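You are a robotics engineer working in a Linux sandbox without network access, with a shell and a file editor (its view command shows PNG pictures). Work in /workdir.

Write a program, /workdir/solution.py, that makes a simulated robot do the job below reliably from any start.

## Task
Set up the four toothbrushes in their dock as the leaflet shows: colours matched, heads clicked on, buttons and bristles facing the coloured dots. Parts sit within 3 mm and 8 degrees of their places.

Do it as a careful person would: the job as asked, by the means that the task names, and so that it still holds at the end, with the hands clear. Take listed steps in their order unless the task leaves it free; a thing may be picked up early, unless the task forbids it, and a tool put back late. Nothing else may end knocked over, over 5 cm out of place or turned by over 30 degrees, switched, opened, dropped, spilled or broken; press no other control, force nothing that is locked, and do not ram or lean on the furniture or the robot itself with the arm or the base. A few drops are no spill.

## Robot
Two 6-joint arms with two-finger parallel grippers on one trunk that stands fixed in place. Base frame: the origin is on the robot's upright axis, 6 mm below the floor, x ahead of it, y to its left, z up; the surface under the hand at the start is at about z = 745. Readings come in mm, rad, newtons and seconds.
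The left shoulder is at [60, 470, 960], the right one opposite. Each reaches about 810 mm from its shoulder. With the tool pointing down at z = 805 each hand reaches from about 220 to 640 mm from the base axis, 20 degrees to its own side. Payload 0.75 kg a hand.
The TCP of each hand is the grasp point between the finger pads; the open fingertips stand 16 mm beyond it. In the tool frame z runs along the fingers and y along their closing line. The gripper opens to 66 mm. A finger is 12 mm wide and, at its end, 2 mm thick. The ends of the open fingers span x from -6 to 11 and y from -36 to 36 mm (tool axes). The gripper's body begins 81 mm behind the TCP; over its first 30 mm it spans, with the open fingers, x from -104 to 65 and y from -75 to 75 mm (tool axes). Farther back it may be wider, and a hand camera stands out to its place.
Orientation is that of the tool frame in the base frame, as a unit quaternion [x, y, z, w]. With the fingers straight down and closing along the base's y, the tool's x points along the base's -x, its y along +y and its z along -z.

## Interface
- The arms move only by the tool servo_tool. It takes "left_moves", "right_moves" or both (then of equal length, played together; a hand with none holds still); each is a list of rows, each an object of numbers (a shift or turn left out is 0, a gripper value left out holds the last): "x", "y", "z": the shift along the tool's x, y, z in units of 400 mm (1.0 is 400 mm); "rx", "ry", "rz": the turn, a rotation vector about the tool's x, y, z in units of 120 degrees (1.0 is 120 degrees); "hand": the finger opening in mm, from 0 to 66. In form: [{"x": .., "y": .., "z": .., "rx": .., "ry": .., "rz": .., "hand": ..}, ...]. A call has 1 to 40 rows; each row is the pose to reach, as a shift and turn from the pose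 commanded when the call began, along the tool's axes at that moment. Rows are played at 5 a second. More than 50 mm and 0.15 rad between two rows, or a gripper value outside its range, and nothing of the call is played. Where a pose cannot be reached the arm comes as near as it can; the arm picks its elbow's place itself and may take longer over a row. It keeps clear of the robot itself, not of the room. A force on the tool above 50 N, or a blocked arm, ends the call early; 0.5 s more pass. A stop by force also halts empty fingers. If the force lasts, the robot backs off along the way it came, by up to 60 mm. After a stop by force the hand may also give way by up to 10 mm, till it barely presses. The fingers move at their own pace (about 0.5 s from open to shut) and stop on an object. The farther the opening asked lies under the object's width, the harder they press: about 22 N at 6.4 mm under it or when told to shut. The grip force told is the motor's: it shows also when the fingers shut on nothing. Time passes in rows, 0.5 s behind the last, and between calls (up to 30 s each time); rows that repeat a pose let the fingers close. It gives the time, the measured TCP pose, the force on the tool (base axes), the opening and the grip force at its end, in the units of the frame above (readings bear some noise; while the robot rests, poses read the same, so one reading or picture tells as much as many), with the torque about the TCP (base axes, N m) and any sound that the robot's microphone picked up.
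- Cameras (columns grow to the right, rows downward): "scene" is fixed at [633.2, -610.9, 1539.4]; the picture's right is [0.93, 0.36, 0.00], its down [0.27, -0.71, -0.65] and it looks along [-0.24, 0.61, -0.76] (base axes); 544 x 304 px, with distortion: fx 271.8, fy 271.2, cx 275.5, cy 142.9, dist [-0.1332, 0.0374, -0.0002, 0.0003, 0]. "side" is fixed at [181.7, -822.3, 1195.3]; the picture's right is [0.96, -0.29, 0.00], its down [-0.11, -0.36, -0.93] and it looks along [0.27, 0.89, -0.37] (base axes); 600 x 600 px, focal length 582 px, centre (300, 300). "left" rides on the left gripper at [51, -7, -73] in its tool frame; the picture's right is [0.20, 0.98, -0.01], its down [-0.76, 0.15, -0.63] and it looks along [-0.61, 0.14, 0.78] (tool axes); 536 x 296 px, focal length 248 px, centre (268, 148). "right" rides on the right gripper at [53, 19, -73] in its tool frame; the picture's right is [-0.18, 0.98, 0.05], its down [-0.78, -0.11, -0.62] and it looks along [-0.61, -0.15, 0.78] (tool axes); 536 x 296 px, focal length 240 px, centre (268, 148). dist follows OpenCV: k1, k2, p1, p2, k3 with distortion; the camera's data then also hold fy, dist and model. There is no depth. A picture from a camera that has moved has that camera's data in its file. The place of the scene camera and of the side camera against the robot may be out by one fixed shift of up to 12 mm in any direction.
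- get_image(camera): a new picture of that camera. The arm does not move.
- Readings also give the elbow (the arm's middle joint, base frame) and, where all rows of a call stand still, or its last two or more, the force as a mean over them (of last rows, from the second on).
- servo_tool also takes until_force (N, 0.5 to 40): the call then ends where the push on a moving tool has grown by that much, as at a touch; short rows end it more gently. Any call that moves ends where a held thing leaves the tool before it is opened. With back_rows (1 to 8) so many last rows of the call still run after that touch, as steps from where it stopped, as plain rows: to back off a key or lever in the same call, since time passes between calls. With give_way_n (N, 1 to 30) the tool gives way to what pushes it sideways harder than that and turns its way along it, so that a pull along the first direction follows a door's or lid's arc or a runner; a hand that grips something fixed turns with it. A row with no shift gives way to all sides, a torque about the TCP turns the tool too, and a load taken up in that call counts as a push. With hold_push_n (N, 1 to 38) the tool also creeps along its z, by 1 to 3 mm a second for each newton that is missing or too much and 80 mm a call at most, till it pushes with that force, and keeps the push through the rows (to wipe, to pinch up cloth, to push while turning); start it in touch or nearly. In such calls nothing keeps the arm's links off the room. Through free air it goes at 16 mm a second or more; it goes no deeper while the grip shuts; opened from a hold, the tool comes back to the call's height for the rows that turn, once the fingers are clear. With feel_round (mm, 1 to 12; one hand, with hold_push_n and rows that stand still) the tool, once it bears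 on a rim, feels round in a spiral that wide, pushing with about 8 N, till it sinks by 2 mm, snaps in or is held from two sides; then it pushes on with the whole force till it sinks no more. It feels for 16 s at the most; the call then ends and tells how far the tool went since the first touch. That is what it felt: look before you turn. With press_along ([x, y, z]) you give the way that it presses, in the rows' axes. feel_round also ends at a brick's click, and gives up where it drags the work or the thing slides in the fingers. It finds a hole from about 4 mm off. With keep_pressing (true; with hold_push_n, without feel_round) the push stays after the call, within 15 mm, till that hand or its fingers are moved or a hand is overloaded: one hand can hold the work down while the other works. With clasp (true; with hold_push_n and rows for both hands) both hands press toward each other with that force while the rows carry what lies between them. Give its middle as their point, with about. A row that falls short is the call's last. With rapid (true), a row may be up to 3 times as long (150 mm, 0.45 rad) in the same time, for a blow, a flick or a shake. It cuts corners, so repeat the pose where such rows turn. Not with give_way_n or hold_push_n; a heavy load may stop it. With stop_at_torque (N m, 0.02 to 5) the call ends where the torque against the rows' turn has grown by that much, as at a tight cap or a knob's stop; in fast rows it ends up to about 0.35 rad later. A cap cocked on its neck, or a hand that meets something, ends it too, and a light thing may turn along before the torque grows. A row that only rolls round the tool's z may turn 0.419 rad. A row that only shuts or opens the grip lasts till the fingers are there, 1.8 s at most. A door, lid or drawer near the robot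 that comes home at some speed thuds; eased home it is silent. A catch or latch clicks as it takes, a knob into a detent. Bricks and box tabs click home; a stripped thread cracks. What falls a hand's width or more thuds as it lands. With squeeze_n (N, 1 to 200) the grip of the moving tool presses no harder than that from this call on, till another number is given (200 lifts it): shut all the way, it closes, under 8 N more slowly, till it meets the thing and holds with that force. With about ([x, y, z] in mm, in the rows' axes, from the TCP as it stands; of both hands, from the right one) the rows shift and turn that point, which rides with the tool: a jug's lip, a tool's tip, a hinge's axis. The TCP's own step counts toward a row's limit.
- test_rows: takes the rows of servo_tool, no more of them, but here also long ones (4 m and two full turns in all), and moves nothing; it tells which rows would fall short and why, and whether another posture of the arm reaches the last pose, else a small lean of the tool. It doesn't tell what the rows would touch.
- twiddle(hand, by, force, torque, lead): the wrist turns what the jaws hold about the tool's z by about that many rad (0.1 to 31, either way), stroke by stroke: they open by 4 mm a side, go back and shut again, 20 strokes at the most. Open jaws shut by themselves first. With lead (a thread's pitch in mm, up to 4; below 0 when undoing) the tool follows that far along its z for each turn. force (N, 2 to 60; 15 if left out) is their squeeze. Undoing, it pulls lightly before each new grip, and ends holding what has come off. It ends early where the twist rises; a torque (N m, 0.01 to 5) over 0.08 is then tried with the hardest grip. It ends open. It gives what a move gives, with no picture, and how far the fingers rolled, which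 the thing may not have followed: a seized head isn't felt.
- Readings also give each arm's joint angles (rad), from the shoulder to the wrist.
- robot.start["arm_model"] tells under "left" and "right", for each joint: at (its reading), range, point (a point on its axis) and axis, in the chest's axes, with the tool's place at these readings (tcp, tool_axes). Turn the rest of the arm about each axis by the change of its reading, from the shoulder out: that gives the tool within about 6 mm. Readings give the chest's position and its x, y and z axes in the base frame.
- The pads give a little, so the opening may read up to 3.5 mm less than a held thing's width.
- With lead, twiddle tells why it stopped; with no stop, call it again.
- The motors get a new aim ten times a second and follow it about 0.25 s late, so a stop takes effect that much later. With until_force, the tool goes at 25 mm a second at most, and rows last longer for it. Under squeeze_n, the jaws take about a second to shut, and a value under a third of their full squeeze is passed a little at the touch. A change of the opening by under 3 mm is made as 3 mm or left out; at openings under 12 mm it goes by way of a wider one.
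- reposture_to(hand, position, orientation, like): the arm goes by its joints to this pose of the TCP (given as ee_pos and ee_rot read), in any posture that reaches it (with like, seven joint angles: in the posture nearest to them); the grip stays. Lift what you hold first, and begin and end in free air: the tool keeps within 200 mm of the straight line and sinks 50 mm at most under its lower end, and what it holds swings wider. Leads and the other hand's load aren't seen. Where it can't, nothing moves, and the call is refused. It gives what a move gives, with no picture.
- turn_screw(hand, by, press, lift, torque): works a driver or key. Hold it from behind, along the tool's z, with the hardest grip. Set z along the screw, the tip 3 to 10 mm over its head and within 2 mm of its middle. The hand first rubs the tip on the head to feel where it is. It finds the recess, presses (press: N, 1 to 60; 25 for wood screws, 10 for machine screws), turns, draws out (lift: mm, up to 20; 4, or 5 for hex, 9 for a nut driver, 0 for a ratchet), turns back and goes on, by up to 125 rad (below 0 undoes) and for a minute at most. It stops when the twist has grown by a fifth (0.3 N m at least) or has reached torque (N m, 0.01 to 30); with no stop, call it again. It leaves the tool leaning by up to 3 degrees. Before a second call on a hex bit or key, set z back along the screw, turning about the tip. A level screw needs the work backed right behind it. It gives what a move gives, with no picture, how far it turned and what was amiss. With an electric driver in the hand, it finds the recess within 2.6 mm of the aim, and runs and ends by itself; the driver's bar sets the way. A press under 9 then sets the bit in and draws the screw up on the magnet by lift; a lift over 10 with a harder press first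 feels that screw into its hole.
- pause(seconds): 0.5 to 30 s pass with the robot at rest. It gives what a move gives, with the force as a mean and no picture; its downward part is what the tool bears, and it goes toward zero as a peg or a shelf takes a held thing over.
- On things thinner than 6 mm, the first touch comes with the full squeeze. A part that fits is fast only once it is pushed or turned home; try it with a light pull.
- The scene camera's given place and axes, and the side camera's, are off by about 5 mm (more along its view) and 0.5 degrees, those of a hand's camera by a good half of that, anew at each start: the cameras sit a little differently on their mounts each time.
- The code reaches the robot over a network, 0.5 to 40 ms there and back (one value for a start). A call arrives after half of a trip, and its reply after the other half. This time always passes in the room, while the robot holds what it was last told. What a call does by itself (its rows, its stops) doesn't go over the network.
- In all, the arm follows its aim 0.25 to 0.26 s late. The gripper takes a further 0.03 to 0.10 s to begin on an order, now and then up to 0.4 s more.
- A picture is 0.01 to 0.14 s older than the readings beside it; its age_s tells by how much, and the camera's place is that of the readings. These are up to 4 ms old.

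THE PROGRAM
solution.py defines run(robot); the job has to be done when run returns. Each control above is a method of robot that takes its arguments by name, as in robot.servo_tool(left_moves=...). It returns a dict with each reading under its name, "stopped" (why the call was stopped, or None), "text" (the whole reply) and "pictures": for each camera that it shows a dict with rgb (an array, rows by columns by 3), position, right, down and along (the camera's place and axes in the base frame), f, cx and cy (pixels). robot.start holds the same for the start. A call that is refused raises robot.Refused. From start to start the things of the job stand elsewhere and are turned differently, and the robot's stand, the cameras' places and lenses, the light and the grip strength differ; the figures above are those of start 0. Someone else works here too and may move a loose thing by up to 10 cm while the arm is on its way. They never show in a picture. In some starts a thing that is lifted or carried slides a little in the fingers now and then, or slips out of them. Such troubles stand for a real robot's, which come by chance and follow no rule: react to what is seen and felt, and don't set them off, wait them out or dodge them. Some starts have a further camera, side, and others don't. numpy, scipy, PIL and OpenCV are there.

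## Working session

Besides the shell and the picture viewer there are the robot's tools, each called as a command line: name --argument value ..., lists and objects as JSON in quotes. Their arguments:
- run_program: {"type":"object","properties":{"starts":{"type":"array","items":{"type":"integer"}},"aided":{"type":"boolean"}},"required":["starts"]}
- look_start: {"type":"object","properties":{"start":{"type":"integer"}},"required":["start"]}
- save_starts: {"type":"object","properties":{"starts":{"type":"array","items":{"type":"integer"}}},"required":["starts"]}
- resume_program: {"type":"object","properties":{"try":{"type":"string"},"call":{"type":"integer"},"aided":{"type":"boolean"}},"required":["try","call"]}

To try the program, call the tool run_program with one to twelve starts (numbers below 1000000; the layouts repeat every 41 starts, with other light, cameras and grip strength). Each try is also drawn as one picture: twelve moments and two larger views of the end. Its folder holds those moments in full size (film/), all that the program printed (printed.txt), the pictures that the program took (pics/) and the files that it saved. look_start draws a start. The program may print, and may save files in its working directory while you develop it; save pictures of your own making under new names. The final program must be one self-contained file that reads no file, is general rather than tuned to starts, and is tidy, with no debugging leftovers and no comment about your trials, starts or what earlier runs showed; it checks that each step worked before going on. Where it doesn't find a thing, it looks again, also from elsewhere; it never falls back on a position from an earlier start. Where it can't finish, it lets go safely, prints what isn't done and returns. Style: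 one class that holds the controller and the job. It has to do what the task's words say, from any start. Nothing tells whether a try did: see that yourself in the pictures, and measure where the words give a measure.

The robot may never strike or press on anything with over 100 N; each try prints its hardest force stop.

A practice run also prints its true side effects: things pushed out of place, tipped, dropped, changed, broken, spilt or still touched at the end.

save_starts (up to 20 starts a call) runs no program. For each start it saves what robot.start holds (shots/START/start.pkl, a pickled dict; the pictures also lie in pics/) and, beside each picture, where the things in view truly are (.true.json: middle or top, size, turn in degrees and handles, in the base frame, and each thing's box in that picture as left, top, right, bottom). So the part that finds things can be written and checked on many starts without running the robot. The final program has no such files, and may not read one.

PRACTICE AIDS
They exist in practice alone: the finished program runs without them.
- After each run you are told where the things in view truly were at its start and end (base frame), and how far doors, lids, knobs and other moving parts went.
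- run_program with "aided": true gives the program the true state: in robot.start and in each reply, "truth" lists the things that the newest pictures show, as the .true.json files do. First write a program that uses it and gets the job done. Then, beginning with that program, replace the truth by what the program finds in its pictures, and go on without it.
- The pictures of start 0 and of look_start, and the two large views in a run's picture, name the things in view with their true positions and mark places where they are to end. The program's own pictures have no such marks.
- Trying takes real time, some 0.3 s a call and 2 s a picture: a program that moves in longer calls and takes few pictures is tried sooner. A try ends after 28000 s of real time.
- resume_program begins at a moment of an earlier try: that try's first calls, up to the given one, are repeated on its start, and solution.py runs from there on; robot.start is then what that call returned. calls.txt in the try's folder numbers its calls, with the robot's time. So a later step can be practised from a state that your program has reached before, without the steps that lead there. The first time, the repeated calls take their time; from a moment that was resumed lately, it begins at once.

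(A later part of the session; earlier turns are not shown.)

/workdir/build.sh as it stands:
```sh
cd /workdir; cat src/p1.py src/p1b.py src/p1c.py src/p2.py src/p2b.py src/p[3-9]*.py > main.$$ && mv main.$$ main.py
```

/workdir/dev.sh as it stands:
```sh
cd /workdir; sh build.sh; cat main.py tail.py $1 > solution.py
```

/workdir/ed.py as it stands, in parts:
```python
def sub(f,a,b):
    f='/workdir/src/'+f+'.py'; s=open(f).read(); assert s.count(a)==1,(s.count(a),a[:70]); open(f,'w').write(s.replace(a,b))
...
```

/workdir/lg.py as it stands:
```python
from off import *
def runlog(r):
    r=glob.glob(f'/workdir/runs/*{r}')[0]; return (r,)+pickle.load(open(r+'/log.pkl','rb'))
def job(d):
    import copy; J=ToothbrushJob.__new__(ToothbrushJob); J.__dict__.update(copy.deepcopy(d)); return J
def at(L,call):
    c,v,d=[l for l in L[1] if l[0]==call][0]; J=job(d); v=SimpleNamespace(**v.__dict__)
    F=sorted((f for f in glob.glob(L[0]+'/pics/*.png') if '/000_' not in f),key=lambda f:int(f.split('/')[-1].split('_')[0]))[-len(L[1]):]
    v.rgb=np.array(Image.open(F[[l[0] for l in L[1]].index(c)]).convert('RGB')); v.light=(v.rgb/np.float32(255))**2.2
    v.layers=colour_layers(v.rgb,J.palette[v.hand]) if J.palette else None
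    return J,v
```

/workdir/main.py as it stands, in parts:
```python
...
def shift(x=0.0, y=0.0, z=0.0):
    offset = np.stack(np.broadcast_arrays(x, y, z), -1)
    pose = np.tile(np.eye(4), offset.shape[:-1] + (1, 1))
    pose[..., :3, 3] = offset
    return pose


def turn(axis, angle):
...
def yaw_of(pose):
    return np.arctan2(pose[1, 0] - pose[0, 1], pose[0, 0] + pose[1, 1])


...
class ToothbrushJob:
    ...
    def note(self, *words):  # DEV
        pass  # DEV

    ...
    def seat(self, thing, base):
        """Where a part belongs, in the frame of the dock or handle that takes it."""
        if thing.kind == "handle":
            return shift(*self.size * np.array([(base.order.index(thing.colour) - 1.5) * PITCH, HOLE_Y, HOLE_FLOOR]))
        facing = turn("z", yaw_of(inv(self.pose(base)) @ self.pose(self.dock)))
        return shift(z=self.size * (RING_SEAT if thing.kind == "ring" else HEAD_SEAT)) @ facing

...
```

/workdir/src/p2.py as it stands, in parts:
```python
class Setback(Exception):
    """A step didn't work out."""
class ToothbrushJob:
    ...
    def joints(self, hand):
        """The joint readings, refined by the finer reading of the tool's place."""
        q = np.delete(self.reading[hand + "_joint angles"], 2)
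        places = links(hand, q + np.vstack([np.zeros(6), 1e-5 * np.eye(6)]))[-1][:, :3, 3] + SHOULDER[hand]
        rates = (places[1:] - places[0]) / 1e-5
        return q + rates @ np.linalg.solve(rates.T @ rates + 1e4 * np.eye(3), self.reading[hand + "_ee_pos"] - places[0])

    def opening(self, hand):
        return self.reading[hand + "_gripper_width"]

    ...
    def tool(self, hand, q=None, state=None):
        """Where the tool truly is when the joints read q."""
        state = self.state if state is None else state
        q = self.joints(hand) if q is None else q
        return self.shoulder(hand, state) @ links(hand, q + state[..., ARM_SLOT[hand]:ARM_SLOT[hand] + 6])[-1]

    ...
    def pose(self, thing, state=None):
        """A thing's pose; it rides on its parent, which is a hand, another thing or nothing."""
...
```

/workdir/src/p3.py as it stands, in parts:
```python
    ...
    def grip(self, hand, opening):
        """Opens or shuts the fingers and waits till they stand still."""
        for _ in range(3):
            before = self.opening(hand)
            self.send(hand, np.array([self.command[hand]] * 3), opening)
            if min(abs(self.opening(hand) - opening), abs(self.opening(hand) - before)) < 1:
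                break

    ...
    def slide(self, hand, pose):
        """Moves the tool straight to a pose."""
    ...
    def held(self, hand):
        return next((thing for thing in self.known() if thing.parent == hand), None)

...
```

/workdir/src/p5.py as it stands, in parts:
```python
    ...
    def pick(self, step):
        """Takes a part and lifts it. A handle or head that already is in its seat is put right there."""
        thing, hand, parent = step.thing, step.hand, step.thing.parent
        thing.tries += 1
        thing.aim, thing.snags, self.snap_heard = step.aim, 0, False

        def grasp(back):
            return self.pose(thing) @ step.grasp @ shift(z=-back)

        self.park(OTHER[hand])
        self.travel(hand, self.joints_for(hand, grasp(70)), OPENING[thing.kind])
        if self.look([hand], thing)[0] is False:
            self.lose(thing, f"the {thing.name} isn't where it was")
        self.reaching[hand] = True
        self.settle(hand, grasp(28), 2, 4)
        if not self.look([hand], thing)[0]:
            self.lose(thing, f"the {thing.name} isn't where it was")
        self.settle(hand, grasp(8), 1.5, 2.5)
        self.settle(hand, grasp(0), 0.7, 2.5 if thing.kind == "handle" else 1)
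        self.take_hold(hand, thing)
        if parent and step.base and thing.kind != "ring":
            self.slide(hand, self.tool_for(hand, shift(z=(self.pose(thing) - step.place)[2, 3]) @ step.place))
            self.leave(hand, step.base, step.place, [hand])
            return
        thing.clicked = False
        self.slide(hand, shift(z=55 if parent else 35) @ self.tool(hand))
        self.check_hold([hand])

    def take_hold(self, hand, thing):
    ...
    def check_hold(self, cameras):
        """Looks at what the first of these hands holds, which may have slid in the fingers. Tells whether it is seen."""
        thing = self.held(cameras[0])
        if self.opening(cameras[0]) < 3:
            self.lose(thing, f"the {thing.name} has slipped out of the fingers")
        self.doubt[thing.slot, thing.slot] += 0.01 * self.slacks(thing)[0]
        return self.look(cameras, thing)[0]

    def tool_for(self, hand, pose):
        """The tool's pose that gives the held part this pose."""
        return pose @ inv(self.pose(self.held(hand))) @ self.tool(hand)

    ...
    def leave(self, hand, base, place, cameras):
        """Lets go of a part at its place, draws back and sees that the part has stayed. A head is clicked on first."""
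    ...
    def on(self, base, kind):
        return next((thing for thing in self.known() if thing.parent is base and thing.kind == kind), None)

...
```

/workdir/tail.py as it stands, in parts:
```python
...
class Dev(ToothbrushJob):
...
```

run_program --starts '[1,3,31]' --aided true

```text
start 1: the program ran to its end; ended at 1265 s after 578 calls; force stops 0; side effects: none; picture: runs/020_start1/film.png
truly, at the start (base frame, mm): toothbrush dock middle [470.0, 208.0, 756.0], turned -164.0 degrees; pink toothbrush handle middle [429.0, 320.0, 814.0], turned -78.0 degrees; pink marker ring middle [449.0, 126.0, 746.0], turned 50.0 degrees; blue toothbrush handle middle [286.0, 216.0, 814.0], turned -104.0 degrees; blue marker ring middle [276.0, -159.0, 746.0], turned 32.0 degrees; green toothbrush handle middle [541.0, 335.0, 814.0], turned -104.0 degrees; green marker ring middle [430.0, 75.0, 746.0], turned 179.0 degrees; purple toothbrush handle middle [529.0, 392.0, 814.0], turned -83.0 degrees; purple marker ring middle [549.0, -115.0, 746.0], turned 134.0 degrees; brush head middle [428.0, -25.0, 785.0], turned -124.0 degrees; brush head middle [411.0, -70.0, 785.0], turned -105.0 degrees; brush head middle [382.0, -91.0, 785.0], turned -98.0 degrees; brush head middle [378.0, -142.0, 785.0], turned -103.0 degrees; brush head holder middle [405.0, -85.0, 754.0], turned -107.0 degrees
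truly, at the end (base frame, mm): toothbrush dock middle [469.0, 209.0, 756.0], turned -164.0 degrees; pink toothbrush handle middle [561.0, 227.0, 824.0], turned -164.0 degrees; pink marker ring middle [560.0, 227.0, 873.0], turned -107.0 degrees; blue toothbrush handle middle [502.0, 210.0, 824.0], turned -165.0 degrees; blue marker ring middle [501.0, 210.0, 873.0], turned -160.0 degrees; green toothbrush handle middle [441.0, 192.0, 824.0], turned -164.0 degrees; green marker ring middle [442.0, 192.0, 873.0], turned -16.0 degrees; purple toothbrush handle middle [384.0, 175.0, 824.0], turned -163.0 degrees; purple marker ring middle [384.0, 175.0, 873.0], turned 128.0 degrees; brush head middle [560.0, 229.0, 912.0], turned -164.0 degrees; brush head middle [441.0, 194.0, 912.0], turned -163.0 degrees; brush head middle [501.0, 212.0, 912.0], turned -164.0 degrees; brush head middle [383.0, 177.0, 912.0], turned -164.0 degrees
All four toothbrushes are set up.
calls 578 pics 142 cpu 97

start 3: the program ran to its end; ended at 1616 s after 750 calls; force stops 0; side effects: none; picture: runs/020_start3/film.png
truly, at the start (base frame, mm): toothbrush dock middle [468.0, 106.0, 751.0], turned 8.0 degrees; pink toothbrush handle middle [288.0, 405.0, 814.0], turned -62.0 degrees; pink marker ring middle [280.0, -242.0, 740.0], turned 71.0 degrees; blue toothbrush handle middle [398.0, 503.0, 814.0], turned -125.0 degrees; blue marker ring middle [535.0, -254.0, 740.0], turned -162.0 degrees; green toothbrush handle middle [369.0, 277.0, 814.0], turned -50.0 degrees; green marker ring middle [320.0, -230.0, 740.0], turned -112.0 degrees; purple toothbrush handle middle [509.0, 287.0, 814.0], turned -72.0 degrees; purple marker ring middle [315.0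, -80.0, 740.0], turned 4.0 degrees; brush head middle [444.0, -11.0, 782.0], turned -84.0 degrees; brush head middle [447.0, -92.0, 782.0], turned -69.0 degrees; brush head middle [449.0, -123.0, 782.0], turned -80.0 degrees; brush head middle [454.0, -184.0, 782.0], turned -78.0 degrees; brush head holder middle [455.0, -105.0, 748.0], turned -80.0 degrees
truly, at the end (base frame, mm): toothbrush dock middle [468.0, 106.0, 751.0], turned 8.0 degrees; pink toothbrush handle middle [366.0, 101.0, 826.0], turned 8.0 degrees; pink marker ring middle [365.0, 101.0, 879.0], turned 24.0 degrees; blue toothbrush handle middle [434.0, 109.0, 826.0], turned 13.0 degrees; blue marker ring middle [433.0, 109.0, 879.0], turned 173.0 degrees; green toothbrush handle middle [501.0, 119.0, 826.0], turned 10.0 degrees; green marker ring middle [501.0, 118.0, 879.0], turned -4.0 degrees; purple toothbrush handle middle [568.0, 128.0, 826.0], turned 9.0 degrees; purple marker ring middle [568.0, 127.0, 879.0], turned 31.0 degrees; brush head middle [501.0, 117.0, 922.0], turned 8.0 degrees; brush head middle [434.0, 107.0, 922.0], turned 8.0 degrees; brush head middle [366.0, 99.0, 922.0], turned 8.0 degrees; brush head middle [568.0, 126.0, 922.0], turned 8.0 degrees
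Setback: the green ring isn't where it was.
All four toothbrushes are set up.
calls 750 pics 182 cpu 112

start 31: the program ran to its end; ended at 1541 s after 721 calls; force stops 0; side effects: none; picture: runs/020_start31/film.png
truly, at the start (base frame, mm): toothbrush dock middle [616.0, 90.0, 759.0], turned -6.0 degrees; pink toothbrush handle middle [311.0, 208.0, 825.0], turned -61.0 degrees; pink marker ring middle [256.0, -293.0, 748.0], turned -43.0 degrees; blue toothbrush handle middle [585.0, 242.0, 825.0], turned -157.0 degrees; blue marker ring middle [601.0, -97.0, 748.0], turned -11.0 degrees; green toothbrush handle middle [393.0, 362.0, 825.0], turned -30.0 degrees; green marker ring middle [457.0, 29.0, 748.0], turned -34.0 degrees; purple toothbrush handle middle [496.0, 387.0, 825.0], turned -85.0 degrees; purple marker ring middle [366.0, 53.0, 748.0], turned 53.0 degrees; brush head middle [354.0, -64.0, 791.0], turned -100.0 degrees; brush head middle [359.0, -109.0, 791.0], turned -111.0 degrees; brush head middle [365.0, -138.0, 791.0], turned -82.0 degrees; brush head middle [373.0, -180.0, 791.0], turned -94.0 degrees; brush head holder middle [357.0, -125.0, 756.0], turned -90.0 degrees
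truly, at the end (base frame, mm): toothbrush dock middle [616.0, 90.0, 759.0], turned -6.0 degrees; pink toothbrush handle middle [514.0, 108.0, 837.0], turned -6.0 degrees; pink marker ring middle [513.0, 109.0, 892.0], turned -144.0 degrees; blue toothbrush handle middle [583.0, 102.0, 837.0], turned -4.0 degrees; blue marker ring middle [583.0, 101.0, 892.0], turned -139.0 degrees; green toothbrush handle middle [653.0, 94.0, 837.0], turned -5.0 degrees; green marker ring middle [652.0, 94.0, 892.0], turned -27.0 degrees; purple toothbrush handle middle [722.0, 87.0, 837.0], turned -5.0 degrees; purple marker ring middle [723.0, 87.0, 892.0], turned 92.0 degrees; brush head middle [722.0, 84.0, 936.0], turned -7.0 degrees; brush head middle [652.0, 91.0, 936.0], turned -5.0 degrees; brush head middle [582.0, 100.0, 936.0], turned -6.0 degrees; brush head middle [513.0, 105.0, 937.0], turned -5.0 degrees
Setback: the blue ring isn't where it was.
Setback: the top of the head can't be reached.
Setback: the top of the head can't be reached.
All four toothbrushes are set up.
calls 721 pics 182 cpu 102
```

```bash
cd /workdir && cat lt.sh && for r in 020_start1 020_start3 020_start31; do echo == $r; grep -E " (top|SETBACK|panel) " runs/$r/log.txt | cut -c1-150; grep -i -E "hardest|force" runs/$r/printed.txt | head; done; cat tail.py
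```

```text
# lt.sh RUN from to : compact log
awk -v a=$2 -v b=$3 '$1>=a && $1<=b' /workdir/runs/*$1/log.txt | grep -v " travel " | sed -E 's/dock:[^ ]* ?//; s/^([0-9]+) [0-9]+/\1/; s/, /,/g' | cut -c1-${4:-170}
== 020_start1
361 830 top left ((67, 90, (2.4, -6.6, 6)), 0, 0) 0.00
419 943 top left ((0, 0, (3.2, 0, 16)), 0, 0) 0.00
474 1049 top left ((78, 0, (10.2, 0, 6)), 0, 0) 0.00
541 1186 top left ((67, 90, (2.4, -6.6, 6)), 0, 0) 0.00
== 020_start3
248 568 SETBACK the green ring isn't where it was
472 1062 top left ((67, 90, (2.4, -6.6, 6)), 0, 0) 0.00
565 1246 top left ((0, 0, (3.2, 0, 16)), -8, 120) 0.40
631 1377 top left ((78, 0, (10.2, 0, 6)), 0, 0) 0.00
696 1497 top left ((67, 90, (2.4, -6.6, 6)), 0, 0) 0.00
== 020_start31
302 668 SETBACK the blue ring isn't where it was
510 1124 top left ((67, 90, (2.4, -6.6, 6)), 8, 340) 0.69
572 1244 SETBACK the top of the head can't be reached
572 1244 top left ((78, 0, (10.2, 0, 6)), 0, 0) 0.00
625 1337 top left ((67, 90, (2.4, -6.6, 6)), 0, 0) 0.00
685 1452 SETBACK the top of the head can't be reached
685 1452 top left ((78, 0, (10.2, 0, 6)), 0, 0) 0.00


import pickle, copy, time, traceback
np.set_printoptions(suppress=True, linewidth=250, precision=2)
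def fmt(w):
    if isinstance(w, np.ndarray):
        return str((w * ([1, 1, 1, 1 / DEG, 1 / DEG, 1 / DEG] if w.shape == (6,) else 1)).round(1).tolist()).replace(' ', '')
    return f'{w:.2f}' if isinstance(w, float) else str(w)
class Dev(ToothbrushJob):
    def setup(s):
        s.out = open('log.txt', 'w'); s.looks = []; s.sights = []; s.steps = []; s.moves = []; s.truth = {}; s.calls = 0; s.seen_truth = []; s.last_pic = -9; s.saves = {}
        R = s.robot
        class P:
            Refused = R.Refused
            def __getattr__(_, n):
                def f(**k):
                    s.calls += 1; r = getattr(R, n)(**k)
                    if n == 'get_image':
                        new = r.get('truth') or []; s.seen_truth = new + [t for t in s.seen_truth if t not in new] * (s.last_pic == s.calls - 1); s.last_pic = s.calls
                    return r
                return f
        s.robot = P()
    def keep(s):
        return copy.deepcopy({k: v for k, v in s.__dict__.items() if k not in ('robot', 'out', 'looks', 'sights', 'steps', 'saves', 'moves')})
    def snap(s, hand):
        v = super().snap(hand)
        s.looks.append((s.calls, SimpleNamespace(**{k: x for k, x in v.__dict__.items() if k not in ('light', 'layers', 'rgb')}), s.keep()))
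        return v
    def err(s, t):
        T = s.seen_truth; c = s.pose(t); s0 = s.size
        mid = carry(c, [s0 * np.array({'handle': (0, -.5, 77), 'ring': (0, 0, 4.35), 'head': (0, -2.5, 37.5), 'dock': (0, 0, 15)}[t.kind])])[0] + (0, 0, s.state[TABLE])
        C = [x for x in T if x['name'].endswith(t.kind) and (t.kind in ('head', 'dock') or x['name'].startswith(t.name[:4]))]
        if not C: return f'{t.name}:-'
        x = min(C, key=lambda x: norm(mid - x['centre']))
        return f"{t.name}:{fmt(mid - x['centre'])}" + (f"y{(yaw_of(c) / DEG - x['yaw'] + 180) % 360 - 180:.0f}" if t.kind != 'ring' else '') + f"t{lean_of(c) / DEG:.0f}/{x.get('tilt')}"
    def note(s, k, *w):
        if k == 'sight':
            t, m, c = w
            if m and (c and t.kind != 'dock' or not m.good and (c or m.gone)): s.sights.append(f"{t.name}{'' if m.good else '!!' if m.gone else '?'} {m.fit:.2f}/{m.contrast:.2f}/{len(m.rows)}{'F' * bool(m.front_seen and t.kind == 'handle')}")
            return
        if k == 'locate': w = (w[0], *[f'{m:.2f}@{p[0,3]:.0f},{p[1,3]:.0f},{p[2,3]:.0f}t{lean_of(p)/DEG:.0f}' for m, p in w[1] if m > .02])
        if k == 'locate' and len(w) < 2: return
        if k == 'follow': s.moves.append((s.calls, *w)); return
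        if k == 'look': s.sights = []; return
        if k == 'step': s.steps.append((s.calls, *w)); return
        if k == 'looked': w = (''.join(h[0] for h in w[0]), '; '.join(s.sights), '|', *[s.err(t) for t in (s.dock, *w[1]) if s.seen_truth])
        if k == 'reply':
            w = [l for l in s.reading['text'].split('\n') if 'heard' in l] + [s.reading['stopped']] * bool(s.reading['stopped'])
            if not w: return
        if k in ('plan', 'found'): s.saves[s.calls] = s.keep()
        print(s.calls, round(s.reading['t']), k, *map(fmt, w), file=s.out, flush=True)
def run(robot):
    J = Dev(robot); J.setup(); t0 = time.time()
    try: J.run()
    except Exception: print(traceback.format_exc()[-400:])
    print('calls', J.calls, 'pics', len(J.looks), 'cpu', round(time.process_time()))
    pickle.dump((J.looks, J.steps, J.saves, J.moves), open('log.pkl', 'wb'))
```

```bash
cd /workdir && cat src/p2.py src/p2b.py
```

```text
class Setback(Exception):
    """A step didn't work out."""


class ToothbrushJob:
    def __init__(self, robot):
        self.robot = robot
        self.reading = robot.start
        self.things = []
        self.dock = self.add_thing("dock")
        self.dock.order = []
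        self.handles = [self.add_thing("handle", colour) for colour in range(4)]
        self.rings = [self.add_thing("ring", colour) for colour in range(4)]
        self.heads = [self.add_thing("head", BLUE) for _ in range(4)]
        spare = np.zeros(6 * len(self.things))
        self.state = np.r_[0 * ARM_DOUBT, 0 * ARM_DOUBT, 742.0, 1.0, spare]
        self.doubt = np.diag(np.r_[ARM_DOUBT, ARM_DOUBT, 8.0, 0.06, spare] ** 2)
        self.palette = {}
        self.scenery = self.board = np.zeros((0, 4))
        self.spots = np.zeros((0, 3))
        self.command = {}
        self.trim = {hand: np.zeros((2, 6)) for hand in SIDE}
        self.reaching = dict.fromkeys(SIDE, False)
        self.snap_heard = False
        self.surveys = 0
        self.random = np.random.default_rng(0)

    def add_thing(self, kind, colour=None):
        first = FIRST_THING + 6 * len(self.things)
        name = f"{COLOUR_NAMES[colour]} {kind}" if kind in ("handle", "ring") else kind
        self.things.append(SimpleNamespace(slot=slice(first, first + 6), kind=kind, colour=colour, name=name,
                                           parent=None, rest=None, misses=0, tries=0, clicked=False, checked=False))
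        return self.things[-1]

    # ---- What is known: poses as functions of the filter's state (or of a batch of states) ----

    @property
    def size(self):
        return self.state[SIZE]

    def read_pose(self, hand):
        return twist([*self.reading[hand + "_ee_pos"], *Rotation.from_quat(self.reading[hand + "_ee_rot"]).as_rotvec()])

    def joints(self, hand):
        """The joint readings, refined by the finer reading of the tool's place."""
        q = np.delete(self.reading[hand + "_joint angles"], 2)
        places = links(hand, q + np.vstack([np.zeros(6), 1e-5 * np.eye(6)]))[-1][:, :3, 3] + SHOULDER[hand]
        rates = (places[1:] - places[0]) / 1e-5
        return q + rates @ np.linalg.solve(rates.T @ rates + 1e4 * np.eye(3), self.reading[hand + "_ee_pos"] - places[0])

    def opening(self, hand):
        return self.reading[hand + "_gripper_width"]

    def shoulder(self, hand, state):
        x, y, z = SHOULDER[hand]
        return shift(x, y, z - state[..., TABLE]) @ twist(state[..., ARM_SLOT[hand] + 6:ARM_SLOT[hand] + 12])

    def tool(self, hand, q=None, state=None):
        """Where the tool truly is when the joints read q."""
        state = self.state if state is None else state
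        q = self.joints(hand) if q is None else q
        return self.shoulder(hand, state) @ links(hand, q + state[..., ARM_SLOT[hand]:ARM_SLOT[hand] + 6])[-1]

    def joints_for(self, hand, pose):
        """What the joints must read for the tool to be truly at a pose."""
        zeros = self.state[ARM_SLOT[hand]:ARM_SLOT[hand] + 6]
        return solve_arm(hand, inv(self.shoulder(hand, self.state)) @ pose) - zeros

    def camera(self, view, state=None):
        state = self.state if state is None else state
        error = twist(state[..., ARM_SLOT[view.hand] + 12:ARM_SLOT[view.hand] + 18])
        return self.tool(view.hand, view.q, state) @ view.mount @ error

    def pose(self, thing, state=None):
        """A thing's pose; it rides on its parent, which is a hand, another thing or nothing."""
        state = self.state if state is None else state
        if thing is None:
            return np.eye(4)
        if isinstance(thing, str):
            return self.tool(thing, state=state)
        return self.pose(thing.parent, state) @ thing.rest @ twist(state[..., thing.slot])

    def assume(self, thing, parent, rest, doubt):
        """Starts a thing's estimate afresh."""
        thing.parent, thing.rest = parent, rest
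        self.state[thing.slot] = 0
        self.doubt[thing.slot] = self.doubt[:, thing.slot] = 0
        self.doubt[thing.slot, thing.slot] = doubt

    def known(self):
        return [thing for thing in self.things if thing.rest is not None]

    def turn_doubt(self, thing):
        """How many degrees a part may be turned about its axis from where it is thought to be."""
        return np.sqrt(abs(self.doubt[thing.slot, thing.slot][5, 5])) / DEG

    def forget(self, thing):
        for other in self.things:
            if other.parent is thing:
                self.forget(other)
        thing.parent = thing.rest = None

    def nudged_states(self):
        """The state, followed by copies with one number each raised by 1e-5."""
        return self.state + np.vstack([0 * self.state, 1e-5 * np.eye(len(self.state))])

    def absorb(self, sight):
        """Updates the filter with a measurement in information form."""
        pull = sight.pull - sight.weight @ sight.rates @ (self.state - sight.state)
        link = self.doubt @ sight.rates.T
        gain = link @ inv(np.eye(len(pull)) + sight.weight @ sight.rates @ link)
        self.state = self.state + gain @ pull
        self.doubt = self.doubt - gain @ sight.weight @ link.T
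        self.doubt = (self.doubt + self.doubt.T) / 2

    # ---- Following things in pictures ----

    def snap(self, hand):
        picture = self.robot.get_image(camera=hand)["pictures"][hand]
        place = np.eye(4)
        place[:3] = np.transpose([picture[key] for key in ("right", "down", "along", "position")])
        q, rgb = self.joints(hand), np.ascontiguousarray(picture["rgb"], np.uint8)
        mount = inv(shift(*SHOULDER[hand]) @ links(hand, q)[-1]) @ twist(untwist(place))
        return SimpleNamespace(hand=hand, q=q, mount=mount, opening=self.opening(hand), rgb=rgb,
                               other_q=self.joints(OTHER[hand]), other_opening=self.opening(OTHER[hand]),
                               light=(rgb / np.float32(255)) ** 2.2, focal=picture["f"],
                               centre=np.array([picture["cx"], picture["cy"]]) - 0.5,
                               layers=colour_layers(rgb, self.palette[hand]) if hand in self.palette else None)

    def hidden_by_things(self, eye, points, own=None):
        table = (0, 0, self.state[TABLE])
        hidden = crosses(PLATFORM, eye + table, points + table, 10)
        for thing in self.known():
            local = carry(inv(self.pose(thing)), np.vstack([eye, points])) / self.size
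            rays = local[0] - local[1:]
            rays /= norm(rays, axis=1, keepdims=True)
            to_middle = (0, 0, HEIGHT[thing.kind] / 2) - local[1:]
            nearest = (to_middle * rays).sum(1)
            half = np.sqrt(np.maximum(EXTENT[thing.kind] ** 2 - (to_middle ** 2).sum(1) + nearest ** 2, 0))
            near = (half > 0) & (nearest + half > 0)
            if near.any():
                start, end = np.maximum(nearest - half, 0)[near, None], (nearest + half)[near, None]
                steps = start + (end - start) * np.linspace(0, 1, 40) ** (2 if thing is own else 1.3)
                spots = local[1:][near, None] + steps[..., None] * rays[near, None]
                hidden[near] |= within(thing.kind, spots, -0.5 if thing is own else 1.0).any(1)
        return hidden

    def hidden_by_hand(self, hand, q, opening, eye, points, grow, whole=False):
        local = carry(inv(self.tool(hand, q)), np.vstack([eye, points]))
        return np.any([crosses(body, local[0], local[1:], grow) for body in fingers(opening) + HAND_BODY * whole], 0)

    def hidden_by_hands(self, view, points):
        eye = self.camera(view)[:3, 3]
        return (self.hidden_by_hand(view.hand, view.q, view.opening, eye, points, 0.8)
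                | self.hidden_by_hand(OTHER[view.hand], view.other_q, view.other_opening, eye, points, 2.5, True))

    def seen_outline(self, view, thing, relative):
        """The part of a thing's outline that a picture should show if it has this pose in the camera's frame."""
        rows = outline(thing, inv(relative)[:3, 3])
        points = carry(relative, rows[:, :3])
        rows = rows[in_frame(view, project(view, points)) & (points[:, 2] > 25)]
        if thing.kind == "fingers" or not len(rows):
            return rows
        points = carry(self.pose(thing), self.size * np.vstack([inv(relative)[:3, 3], rows[:, :3]]))
        hidden = self.hidden_by_things(points[0], points[1:], thing)
        hidden |= self.hidden_by_hands(view, carry(self.camera(view), self.size * carry(relative, rows[:, :3])))
        return rows[~hidden]

    @staticmethod
    def draw_rows(view, rows, relative):
        """Pixels, outward normals and the pixels' rates of change with the thing's pose."""
        pixels = project(view, carry(relative @ NUDGES, rows[:, :3]))
        along, outward = (project(view, carry(relative, rows[:, :3] + 1e-3 * rows[:, i:i + 3])) - pixels[0]
                          for i in (3, 6))
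        normals = along[:, ::-1] * (1, -1) / (norm(along, axis=1, keepdims=True) + 1e-12)
        normals *= np.where((normals * outward).sum(1, keepdims=True) < 0, -1, 1)
        return pixels[0], normals, np.moveaxis(pixels[1:] - pixels[0], 0, -1) / 1e-5

    def search(self, view, rows, relative, doubt):
        """The change of pose, within the doubt, that best puts the right colours inside the outline."""
        rows = rows[rows[:, 9] != PLAIN]
        rows = rows[::1 + len(rows) // 110]
        if len(rows) < 8:
            return np.zeros(6)
        pixels, normals, rates = self.draw_rows(view, rows, relative)
        colours = rows[:, 9].astype(int)
        root = np.linalg.cholesky(doubt)
        _, spread, ways = np.linalg.svd(np.einsum("ni,nij->nj", normals, rates) @ root / np.sqrt(len(rows)), False)
        best, span = np.zeros(6), np.full(6, 3.2)
        while (span * spread).max() > 1.5:
            step = 1.0
            while np.prod(2 * np.round(span * spread / step) + 1) > 4000:
                step *= 1.15
            counts = np.round(span * spread / step).astype(int)
            axes = [np.linspace(-1, 1, 2 * n + 1) * s * (n > 0) for n, s in zip(counts, span)]
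            tries = best + np.stack(np.meshgrid(*axes), -1).reshape(-1, 6)
            moved = pixels + np.tensordot(tries @ ways @ root.T, rates, (1, 2))
            inner, outer = (lookup(view.layers, moved + side * (0.5 + step) * normals, colours).mean(1) / 255
                            for side in (-1, 1))
            best = tries[np.argmax(inner - outer - 0.006 * (tries ** 2).sum(1))]
            span = span / np.maximum(counts, 1.2)
        return root @ ways.T @ best

    def measure(self, view, thing, slack=0.0):
        """Fits a thing's outline to a picture. Gives None where too little of it is in view."""
        states = self.nudged_states()
        if thing.kind == "fingers":
            relatives = inv(self.camera(view, states)) @ self.tool(view.hand, view.q, states)
        else:
            relatives = inv(self.camera(view, states)) @ self.pose(thing, states)
            relatives[:, :3, 3] /= states[:, SIZE, None]
        relative = relatives[0]
        rows = self.seen_outline(view, thing, relative)
        if len(rows) < 20:
            return None
        state_rates = untwist(inv(relative) @ relatives[1:]).T / 1e-5
        middle = rows[:, :3].mean(0)
        ray = inv(relative)[:3, 3] - middle
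        floor = spread_about(middle, 0.05 + 0.0008 * norm(ray), 0.1 if thing.kind == "dock" else (0.4, 0.4, 1.2))
        floor[:3, :3] += np.outer(ray, ray) * (0.001 + 0.0006 * norm(ray) / rows[:, :3].std(0).max()) ** 2
        floor[:3, :3] += np.outer(ray, ray) * (0.05 if thing.parent == view.hand else 0) ** 2
        doubt = state_rates @ self.doubt @ state_rates.T + floor + slack
        starts = [np.zeros(6), self.search(view, rows, relative, doubt)]
        sights = [self.fit_edges(view, thing, relative, doubt, start) for start in starts[:1 + starts[1].any()]]
        sight = max(filter(None, sights), key=lambda sight: sight.fit + 0.2 * sight.contrast, default=None)
        if sight:
            if thing.kind == "handle" and not sight.front_seen:
                floor[5, 5] += 1
            soften = inv(np.eye(6) + sight.weight @ floor)
            sight.weight, sight.pull = soften @ sight.weight, soften @ sight.pull
            sight.rates, sight.state = state_rates, self.state.copy()
        return sight

    def fit_edges(self, view, thing, relative, doubt, change):
        """Refines a change of pose till the outline lies on the picture's edges, and judges the match."""
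        swell = 0.0
        for i, reach in enumerate((3.5, 2.5, 2, 1.5, 1.5)):
            if i in (0, 3):
                rows = self.seen_outline(view, thing, relative @ twist(change))
                if len(rows) < 20:
                    return None
            pixels, normals, rates = self.draw_rows(view, rows, relative @ twist(change))
            rates = np.einsum("ni,nij->nj", normals, rates)
            gaps, found = find_edges(view, pixels, normals, reach)
            wanted, gaps = gaps + rates @ change, gaps - swell
            for _ in range(3):
                trust = found / (1 + (4 * gaps / reach) ** 2) / EDGE_NOISE ** 2
                share = trust / (trust.sum() + EDGE_SWELL ** -2)
                weighted = (rates - share @ rates).T * trust
                weight, pull = weighted @ rates, weighted @ wanted
                change = np.linalg.solve(weight + inv(doubt), pull)
                swell = share @ (wanted - rates @ change)
                gaps = wanted - rates @ change - swell
        coloured = rows[:, 9] < (WHITE if (rows[:, 9] < WHITE).sum() > 8 else PLAIN)
        inner, outer = (lookup(view.layers, pixels + side * normals, rows[:, 9].astype(int))[coloured].sum()
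                        / (255 * max(coloured.sum(), 1)) for side in (-1.2, 2.5))
        matched, eye = found & (abs(gaps) < 0.6), inv(relative)[:3, 3] - (0, 0, BUTTON_Z)
        on_panel = (abs(rows[:, :3] - (0, PANEL_Y, np.mean(PANEL_Z))) < (6, 3, 30)).all(1)
        fit, large = matched.mean(), len(rows) > 35 and np.ptp(pixels, axis=0).max() > 35
        return SimpleNamespace(weight=weight, pull=pull, change=change, edge_rates=rates, fit=fit, contrast=inner - outer,
                               merit=(fit - 0.3) * (min(inner, 0.6) - outer), gone=fit < 0.6 and inner - outer < 0.05,
                               front_seen=matched[on_panel].sum() > 24 and -eye[1] > 0.52 * norm(eye),
                               pixels=pixels, gaps=gaps, found=found, rows=rows, normals=normals, relative=relative @ twist(change),  # DEV
                               good=bool(fit > 0.5 and inner - outer > 0.15 or large and fit > 0.7))

    # ---- Finding things ----

    def learn_colours(self, views, rows):
        """Takes each camera's colours from the dock's dots and from the table."""
        for hand in SIDE:
            own = [row.dots for row in rows if row.view.hand == hand]
            white = np.median([dot.white for dots in own for dot in dots.values()], axis=0)
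            hues = [max((dots[colour].hue for dots in own), key=norm) for colour in range(4)]
            wood = np.median([chroma(view.rgb[:150:4, 180:360:4]) for view in views if view.hand == hand], (0, 1, 2))
            self.palette[hand] = np.vstack([white + hues, white, wood])
        for view in views:
            view.layers = colour_layers(view.rgb, self.palette[view.hand])
        self.dock.order = list(rows[0].dots)

    def find_dock(self, views):
        """Finds the dock by its dots, and learns the errors of both arms from it."""
        rows = [row for view in views for row in find_dot_rows(view, self.camera(view), self.dock.order)]
        groups = [[row for row in rows if norm(row.pose[:2, 3] - seed.pose[:2, 3]) < 60 and list(row.dots) == list(seed.dots)]
                  for seed in rows]
        rows = max(groups, key=len, default=[])
        if not self.palette and {row.view.hand for row in rows} == set(SIDE):
            self.learn_colours(views, rows)
        if not (self.palette and rows):
            return
        self.assume(self.dock, None, rows[0].pose, standing(60, 20))
        start = self.state.copy(), self.doubt.copy()

        def restart(sights):
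            self.state, self.doubt = start[0].copy(), start[1].copy()
            for sight in sights:
                self.absorb(sight)

        def good_sights(thing):
            for view in views:
                sight = self.measure(view, thing or own_fingers(view))
                if sight and sight.good:
                    yield sight

        for _ in range(3):
            restart([self.measure_dots(row) for row in rows])
        for thing in (None, self.dock):
            for sight in good_sights(thing):
                self.absorb(sight)
        restart([*good_sights(None), *good_sights(self.dock)])

    def measure_dots(self, row):
        states = self.nudged_states()
        dots = states[:, SIZE, None, None] * [((place - 1.5) * PITCH, DOT_Y, DOCK_TOP) for place in range(4)]
        pixels = project(row.view, carry(inv(self.camera(row.view, states)) @ self.pose(self.dock, states), dots))
        pixels = pixels.reshape(-1, 8)
        seen = np.ravel([row.dots[colour].pixel for colour in self.dock.order])
        return SimpleNamespace(rates=(pixels[1:] - pixels[0]).T / 1e-5, weight=np.eye(8) / 4,
                               pull=(seen - pixels[0]) / 4, state=self.state.copy())

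    def colour_map(self, views, height, step=3.0):
        """A grid of places at one height, and how well the pictures agree that each has each colour."""
        places = np.stack(np.meshgrid(np.arange(120, 960, step), np.arange(-720, 720, step), [height]), -1)[:, :, 0]
        total, count = np.zeros(places.shape[:2] + (DARK,), np.float32), np.full(places.shape[:2], 0.7, np.float32)
        for view in views:
            camera = self.camera(view)
            grid = np.moveaxis(np.mgrid[:view.rgb.shape[0]:4, :view.rgb.shape[1]:4][::-1], 0, -1)
            far = carry(camera, 200 * pixel_rays(view, grid.reshape(-1, 2)))
            free = ~self.hidden_by_hand(view.hand, view.q, view.opening, camera[:3, 3], far, 1.5)
            points = cv2.transform(np.float32(places), inv(camera)[:3])
            pixels, depth = np.float32(project(view, points)), points[..., 2]
            trust = cv2.remap(np.float32(free.reshape(grid.shape[:2])), pixels / 4, None, cv2.INTER_NEAREST)
            trust *= (depth > 30) * (depth < 700) * (400 / np.maximum(depth, 330)) ** 2
            total += trust[..., None] * cv2.remap(view.layers[..., :DARK], pixels, None, cv2.INTER_NEAREST)
            count += trust
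        return places, total / (255 * count[..., None])

    def likeness(self, views, thing, poses):
        """How well the colours in the pictures agree with a part at each of these poses."""
        points, areas, colours = skin(thing)
        total, count = np.zeros(len(poses)), np.full(len(poses), 1e-6)
        for view in views:
            camera = self.camera(view)
            middle = carry(poses[0], [self.size * np.array(COLOUR_MIDDLE[thing.kind])])
            if self.hidden_by_hand(view.hand, view.q, view.opening, camera[:3, 3], middle, 4)[0]:
                continue
            relative = inv(camera) @ poses
            spots = carry(relative, self.size * points)
            pixels = project(view, spots)
            facing = -(areas @ np.swapaxes(relative[:, :3, :3], 1, 2) * spots).sum(2) / (spots ** 2).sum(2)
            trust = np.maximum(facing, 0) * in_frame(view, pixels)
            total += (trust * lookup(view.layers, pixels, colours)).sum(1) / 255
            count += trust.sum(1)
        return total / count

    def guesses(self, views, thing, floor, lying):
        """Poses in which a part may stand or lie on a surface of this height."""
        middle = self.size * np.array(COLOUR_MIDDLE[thing.kind])
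        height = floor + (self.size * RADIUS[thing.kind] if lying else middle[2])
        levels = (floor + 25, floor + 110 * self.size) if thing.kind == "handle" and not lying else (height + 2,)
        maps = [self.colour_map(views, level) for level in levels]
        places, votes = maps[0][0], np.min([votes[..., thing.colour] for _, votes in maps], axis=0)
        width = 2.6 if thing.kind == "handle" else 1.6
        votes = cv2.GaussianBlur(votes, (0, 0), width) - cv2.GaussianBlur(votes, (0, 0), 3.5 * width)
        peaks = (votes == cv2.dilate(votes, np.ones((7, 7)))) & (votes > 0.08) & (places[..., 0] < 830)
        places = places[peaks][np.argsort(-votes[peaks])]
        for other in self.known():
            places = places[~within(other.kind, carry(inv(self.pose(other)), places) / self.size, 3)]
        dot = carry(self.pose(self.dock) @ self.seat(self.handles[thing.colour], self.dock), [(0, DOT_Y - HOLE_Y, 0)])
        places = places[norm((places - dot)[:, :2], axis=1) > 9]
        random = np.random.default_rng(0)
        for x, y, _ in places[:5]:
            tries = np.array(list(product([x], [y], np.arange(0, 360, 15) * DEG, np.arange(8 if lying else 1) * 45 * DEG,
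                                          (-40, -20, 0, 20, 40) if lying and thing.kind == "handle" else [0])))
            for spread in (1, 0.6, 0.3, 0.15):
                x, y, yaw, roll, along = tries.T
                poses = turn("z", yaw) @ turn("y", lying * np.pi / 2) @ turn("z", roll) @ shift(z=along) @ shift(*-middle)
                poses = shift(x, y) @ poses
                poses[:, 2, 3] = height if lying else floor
                scores = self.likeness(views, thing, poses)
                steps = random.normal(size=(150, 5)) * spread * (2.5, 2.5, (6 if lying else 14) * DEG, 0.4 * lying, 6 * lying)
                tries = tries[scores.argmax()] + np.vstack([np.zeros(5), steps])
            if scores.max() > 0.3:
                yield poses[scores.argmax()]

    def panel_turn(self, views, handle):
        """How far round a handle its white panel is from where it is thought to be, and how plainly it shows."""
        pose, out = self.pose(handle), spokes(120) @ turn("z", np.pi / 2)[:3, :3]
        points = carry(pose, self.size * np.vstack([-PANEL_Y * out + (0, 0, z) for z in (52, 58, 64, 70, 75, 79, 93)]))
        total, count = np.zeros(len(out)), np.full(len(out), 1.0)
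        for view in views:
            camera = self.camera(view)
            rays = camera[:3, 3] - points
            facing = (rays.reshape(-1, len(out), 3) * (out @ pose[:3, :3].T)).sum(2).ravel() / norm(rays, axis=1)
            pixels = project(view, carry(inv(camera), points))
            trust = np.maximum(facing - 0.1, 0) * in_frame(view, pixels) * (300 / norm(rays, axis=1)) ** 2
            trust *= ~(self.hidden_by_things(camera[:3, 3], points, handle) | self.hidden_by_hands(view, points))
            if trust.any():
                level = lookup(view.rgb, pixels).min(1) + 5.0
                pale = np.clip(4 * np.log(level / np.percentile(level[trust > 0], 30)), 0, 1)
                total += (trust * (pale * lookup(view.layers, pixels, WHITE) / 255 - 0.2)).reshape(-1, len(out)).sum(0)
                count += trust.reshape(-1, len(out)).sum(0)
        votes = np.mean([np.roll(total / count, step) for step in range(-7, 8)], axis=0)
        return (votes.argmax() * 3 * DEG + np.pi) % (2 * np.pi) - np.pi, votes.max()

    def weigh(self, views, thing):
        """How well several pictures bear out a thing's pose, and the sights that do."""
        sights = [sight for sight in (self.measure(view, thing) for view in views) if sight]
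        good = [sight for sight in sights if sight.good]
        return sum(sight.merit for sight in good) / (len(sights) + 2), good

    def adopt(self, views, thing, base, pose):
        """Takes a part to be at about this pose, refines that and tells how well the pictures bear it out."""
        doubt = standing(0.7 if base else 1.5, 10 * (thing.kind != "ring"), 2 if base else 0.5 * (pose[2, 3] > 1))
        if lean_of(pose) > 0.1:
            doubt = spread_about((0, 0, HEIGHT[thing.kind] / 2), 2, (4, 4, 15))
        self.assume(thing, base, pose, doubt)
        if thing.kind == "handle":
            thing.rest = pose @ turn("z", self.panel_turn(views, thing)[0])
        merit, sights = self.weigh(views, thing)
        for sight in sights:
            self.absorb(sight)
        return merit

    def whereabouts(self, views, thing):
        """Batches of guesses (base, pose on it) where a part may be, the likeliest first."""
        floors = (HOLDER_TOP, 0, DOCK_TOP) if thing.kind == "head" else (0, HOLDER_TOP, DOCK_TOP)
        for floor, lying in product(floors, (False, True)):
            yield [(None, pose) for pose in self.guesses(views, thing, floor * self.size, lying)]
        bases = {"handle": [self.dock], "ring": [self.handles[thing.colour]],
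                 "head": [handle for handle in self.handles if not self.on(handle, "head")]}[thing.kind]
        yield [(base, self.seat(thing, base) @ shift(z=up)) for base in bases if base.rest is not None for up in (0, 7, 14)]

    def locate(self, views, thing):
        """Looks for a part in several pictures."""
        best, found = 0.04, None
        for batch in self.whereabouts(views, thing):
            merits = []  # DEV
            for base, pose in batch:
                before = self.state.copy(), self.doubt.copy()
                merit = self.adopt(views, thing, base, pose)
                merits.append((merit, self.pose(thing)))  # DEV
                if merit > best:
                    best, found = merit, (base, inv(self.pose(base)) @ self.pose(thing))
                self.state, self.doubt = before
                self.forget(thing)
            self.note("locate", thing.name, merits)  # DEV
            if best > 0.11:
                break
        if found:
            self.adopt(views, thing, *found)

    def find_leaflet(self, views):
        """The pose of the middle of the leaflet's lower edge: where the table ends at a long white band."""
        places, votes = self.colour_map(views, 0, 6.0)
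        votes = votes[..., WHITE] - votes[..., WOOD]
        votes[within("dock", carry(inv(self.pose(self.dock)), places) / self.size, 25)] = -0.5
        best = []
        for yaw in np.arange(-135, -44, 3) * DEG:
            x, y, _ = np.moveaxis(carry(turn("z", -yaw), places[:91, :91] - places[45, 45]), -1, 0)
            kernel = np.where((abs(x) < 200) & (y > 0), 1.0, -1.0) * ((abs(x) < 250) & (abs(y) < 36))
            scores = cv2.filter2D(votes, -1, kernel / abs(kernel).sum()) * (places[..., 0] > 450)
            best.append((scores.max(), shift(*places.reshape(-1, 3)[scores.argmax()]) @ turn("z", yaw)))
        return max(best, key=lambda found: found[0])[1]

    def note(self, *words):  # DEV
        pass  # DEV
```

```bash
cd /workdir && grep -E "blue handle" runs/020_start3/log.txt | sed -E 's/dock:[^ ]* ?//' | cut -c1-200; cat f8.py; ls runs/020_start3; cat runs/020_start3/printed.txt
```

```text
44 106 locate blue handle 0.15@392,504,0t0
122 281 plan blue handle 1.03 [('L', 20, 0.0)]
127 302 looked l blue handle 0.94/0.37/269F | blue handle:[-6.5,1.8,1.6]y-0t0/0
129 306 looked l dock? 0.96/0.02/23; blue handle 0.96/0.29/268F | blue handle:[-6.5,1.8,1.6]y-0t0/0
133 312 gripped blue handle 23.80 33.40
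135 314 looked l blue handle 0.94/0.33/224F | blue handle:[-6.3,1.5,1.5]y-0t1/1
135 314 put blue handle 1.01 [('L', 20, 0.0)]
143 342 looked lr blue handle 0.89/0.24/223F; blue handle 0.99/0.87/92 | blue handle:[-5.5,0.5,1.5]y-0t0/0
146 344 looked lr blue handle 0.91/0.23/224F; blue handle 0.89/0.81/95 | blue handle:[-5.3,0.2,1.7]y-0t0/0
150 350 entry blue handle [0.2,0.1,22.6,0.0,0.4,-0.0]
155 358 release blue handle [0.6,-1.0,0.6,-0.3,0.1,-0.1]
159 362 looked lr blue handle 0.87/0.51/231F; blue handle 0.93/0.87/146 | blue handle:[-5.0,0.4,1.2]y-0t0/0
745 1602 looked r blue handle 0.88/0.33/147F; head 0.93/0.86/58 | blue handle:[-4.8,1.4,1.6]y-1t0/0 blue ring:[-4.0,2.0,1.0]t0/0 head:[-4.6,1.0,0.4]y5t0/0
from lg import *
for r in sys.argv[1:]:
  L=runlog(r); print(r)
  for k in range(4):
    o=None; s=''
    for c,v,d in L[1][22:]:
        J=job(d); h=J.handles[k]
        for t in d['seen_truth']:
            if t['name'].startswith(COLOUR_NAMES[k]+' tooth') and h.parent is J.dock:
                n=(int(t['yaw']),round(yaw_of(J.pose(h))/DEG),t['tilt'],'h' if J.on(h,'head') else 'r' if J.on(h,'ring') else '')
                if n!=o: o=n; s+=f' {c}{n[3]}:{n[0]}/{n[1]}'+(f't{n[2]}' if n[2] else '')
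    print(COLOUR_NAMES[k],s[:230])
calls.txt
film
film.png
log.pkl
log.txt
pics
printed.txt
solution.py
Setback: the green ring isn't where it was.
All four toothbrushes are set up.
calls 750 pics 182 cpu 112
```

```bash
cd /workdir && python f8.py 020_start3; sh lt.sh 020_start3 540 600 130; sh lt.sh 020_start3 725 760 220
```

```text
020_start3
pink  202:8/8 210:8/7 341:8/8 412r:8/8 613r:8/7 695h:8/7 745h:8/8 749h:8/9
blue  158:8/8 376r:8/8 630h:8/7 683h:8/6 735h:13/6 747h:13/12
green  121:9/7 127:9/6 158:9/7 229:9/8 337r:9/8 471r:9/7 564h:9/7 571h:9/8 592h:10/7 613h:10/8 745h:10/9
purple  83:9/7 241r:9/7 471h:9/7 630h:9/8
540 gripped head 13.43 32.30
542 looked l head 0.89/0.14/109 | head:[-5.0,0.1,1.1]y0t1/0
542 put head 1.02 [('L',11,0.0)]
550 looked lr head 0.89/0.24/110; head 0.97/0.34/30 | head:[-4.8,1.0,0.9]y-1t0/1
555 looked lr head 0.88/0.24/110; head 0.90/0.25/30 | head:[-5.1,0.2,0.9]y-0t0/1
558 entry head [-0.3,0.1,24.6,0.2,-0.0,0.1]
559 lower [0.3,1.1,0.7] [2.0,-2.5,1.0]
560 lower [1.0,0.3,5.5] [1.3,-0.8,5.7]
561 lower [2.1,-0.6,4.5] [0.0,1.1,8.9]
561 release head [2.4,-1.2,11.5,-0.4,-0.5,0.1]
565 looked lr head 0.90/0.81/138; head 0.76/0.24/156 | head:[-4.7,0.1,0.4]y0t0/2
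565 top left ((0,0,(3.2,0,16)),-8,120) 0.40
571 looked l head 0.72/0.40/141 | head:[-4.8,0.3,0.6]y-0t0/2
574 click 0.00 [1.0,-0.2,12.9] [0.1,0.4,-0.0] [-5.2,5.2,-2.0]
575 click 0.00 [-0.3,-1.1,12.5] [0.1,-0.5,-0.0] [7.5,-5.4,2.0]
576 click 3.50 [-0.4,1.1,10.8] [-0.2,0.1,-0.0] [-1.7,1.4,11.3]
577 click 3.50 [0.6,-0.4,10.8] [0.0,-0.3,-0.1] [-6.3,6.0,3.5]
578 click 7.00 [-0.0,-0.0,10.7] [0.1,-0.3,-0.1] [3.9,-3.2,15.3]
579 click 10.50 [-0.6,0.4,10.5] [-0.3,-0.0,0.2] [3.6,-2.2,20.5]
580 click 14.00 [-0.7,0.5,10.4] [-0.2,-0.1,-0.2] [-5.9,4.6,15.1]
581 click 17.50 [1.3,1.0,3.6] [0.8,0.5,0.2] [-5.4,4.1,13.7]
582 click 17.50 [-1.0,2.1,3.6] [0.4,0.1,-0.2] [5.3,-3.1,14.8]
583 click 21.00 [-0.4,1.3,3.3] [-0.1,0.2,0.0] [-3.0,2.8,23.2]
584 click 24.50 [0.1,1.2,3.2] [-0.1,0.1,0.1] [-4.0,4.1,25.8]
585 click 28.00 [0.6,1.1,3.0] [0.2,-0.2,0.3] [-1.9,3.6,30.1]
586 reply heard: snap
586 click 31.50 [-0.4,-0.7,-1.4] [0.1,0.5,0.0] [-2.2,2.4,30.8]
587 ease [-0.4,-0.3,-0.5] [4.5,-4.1,15.4]
588 ease [0.7,0.1,-0.3] [7.8,-5.1,7.4]
589 ease [-0.5,0.4,0.2] [0.2,0.4,0.0]
592 looked l head 0.81/0.46/129 | head:[-5.4,0.8,0.6]y-1t0/0
592 plan head 1.44 [('L',38,0.1)]
596 looked l head 0.79/0.66/136 | head:[-5.4,0.6,1.1]y0t0/0
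598 looked l head 0.89/0.50/88 | head:[-5.4,0.6,1.1]y0t0/0
726 looked l head 0.77/0.91/159 | head:[-5.0,1.1,0.4]y-1t0/0
731 gripped head 13.43 32.90
732 release head [0.0,-0.6,-0.5,-0.1,-0.1,-0.1]
735 looked l head 0.86/0.97/154 | head:[-5.0,0.6,0.6]y-0t0/0
739 looked l pink handle 0.79/0.65/147F; head 0.95/0.86/61 | pink handle:[-5.3,0.6,1.5]y0t0/0 pink ring:[-4.7,0.7,1.0]t0/0 head:[-4.9,0.3,0.5]y1t0/0
745 looked r blue handle 0.88/0.33/147F; head 0.93/0.86/58 | blue handle:[-4.8,1.4,1.6]y-1t0/0 blue ring:[-4.0,2.0,1.0]t0/0 head:[-4.6,1.0,0.4]y5t0/0
747 looked r green handle 0.88/0.41/146F; head 0.88/0.71/65 | green handle:[-5.1,0.9,1.1]y-1t0/0 green ring:[-5.1,2.7,0.4]t0/0 head:[-5.2,0.7,0.1]y-1t0/0
749 looked r purple handle 0.97/0.39/146F; head 0.92/0.76/147 | purple handle:[-5.1,1.1,1.2]y-1t0/0 purple ring:[-5.4,2.5,0.4]t0/0 head:[-4.9,1.1,0.2]y1t0/0
```

```bash
cd /workdir && cat ed.py && python - <<'E'
from ed import *
sub('src/p5.py','''            self.slide(hand, self.tool_for(hand, shift(z=(self.pose(thing) - step.place)[2, 3]) @ step.place))
            self.leave(hand, step.base, step.place, [hand])
            return
        thing.clicked = False
        self.slide(hand, shift(z=55 if parent else 35) @ self.tool(hand))
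        self.check_hold([hand])
''','''            self.straighten(hand, step.base, step.place)
            return
        thing.clicked = False
        self.slide(hand, shift(z=55 if parent else 35) @ self.tool(hand))
        self.check_hold([hand])

    def straighten(self, hand, base, place):
        """Turns the held part in its seat. A handle and its clicked-on head turn as one, so they go only half way."""
        thing = self.held(hand)
        half = turn("z", yaw_of(inv(self.pose(thing)) @ place) / 2)
        if thing.clicked or self.on(thing, "head"):
            place = place @ inv(half)
        if thing.clicked:
            base.rest = base.rest @ half
        self.slide(hand, self.tool_for(hand, shift(z=(self.pose(thing) - place)[2, 3]) @ place))
        self.leave(hand, base, place, [hand])
''')
E
cat > x2.py <<'E'

_pick = Dev.pick; _swing = Dev.swing; counts = {}; arm = [None]
def drop(s, hand):
    s.note('DROP', s.held(hand).name, s.pose(s.held(hand))[:3, 3])
    s.grip(hand, s.opening(hand) + 8); raise Setback('let fall')
def pick(s, step):
    _pick(s, step); k = step.thing.kind
    if step.thing.tries == 1:
        counts[k] = counts.get(k, 0) + 1
        if counts[k] == 1: drop(s, step.hand)
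        if counts[k] == 3: arm[0] = step.thing
def swing(s, hand, goal):
    if arm[0] is not None and s.held(hand) is arm[0] and norm((s.tool(hand, goal) - s.tool(hand))[:2, 3]) > 100:
        arm[0] = None; _swing(s, hand, s.joints(hand) + 0.35 * (goal - s.joints(hand))); drop(s, hand)
    _swing(s, hand, goal)
Dev.pick, Dev.swing = pick, swing
E
sh dev.sh x2.py; python -c "import solution"
```

```text
def sub(f,a,b):
    f='/workdir/src/'+f+'.py'; s=open(f).read(); assert s.count(a)==1,(s.count(a),a[:70]); open(f,'w').write(s.replace(a,b))
def between(f,a,z,b):
    f='/workdir/src/'+f+'.py'; s=open(f).read(); assert s.count(a)==1,(s.count(a),a[:70]); i=s.index(a); j=s.index(z,i+1) if z else len(s); open(f,'w').write(s[:i]+b+s[j:])Traceback (most recent call last):
  File "<stdin>", line 2, in <module>
  File "/workdir/ed.py", line 2, in sub
    f='/workdir/src/'+f+'.py'; s=open(f).read(); assert s.count(a)==1,(s.count(a),a[:70]); open(f,'w').write(s.replace(a,b))
                                 ~~~~^^^
FileNotFoundError: [Errno 2] No such file or directory: '/workdir/src/src/p5.py.py'
```

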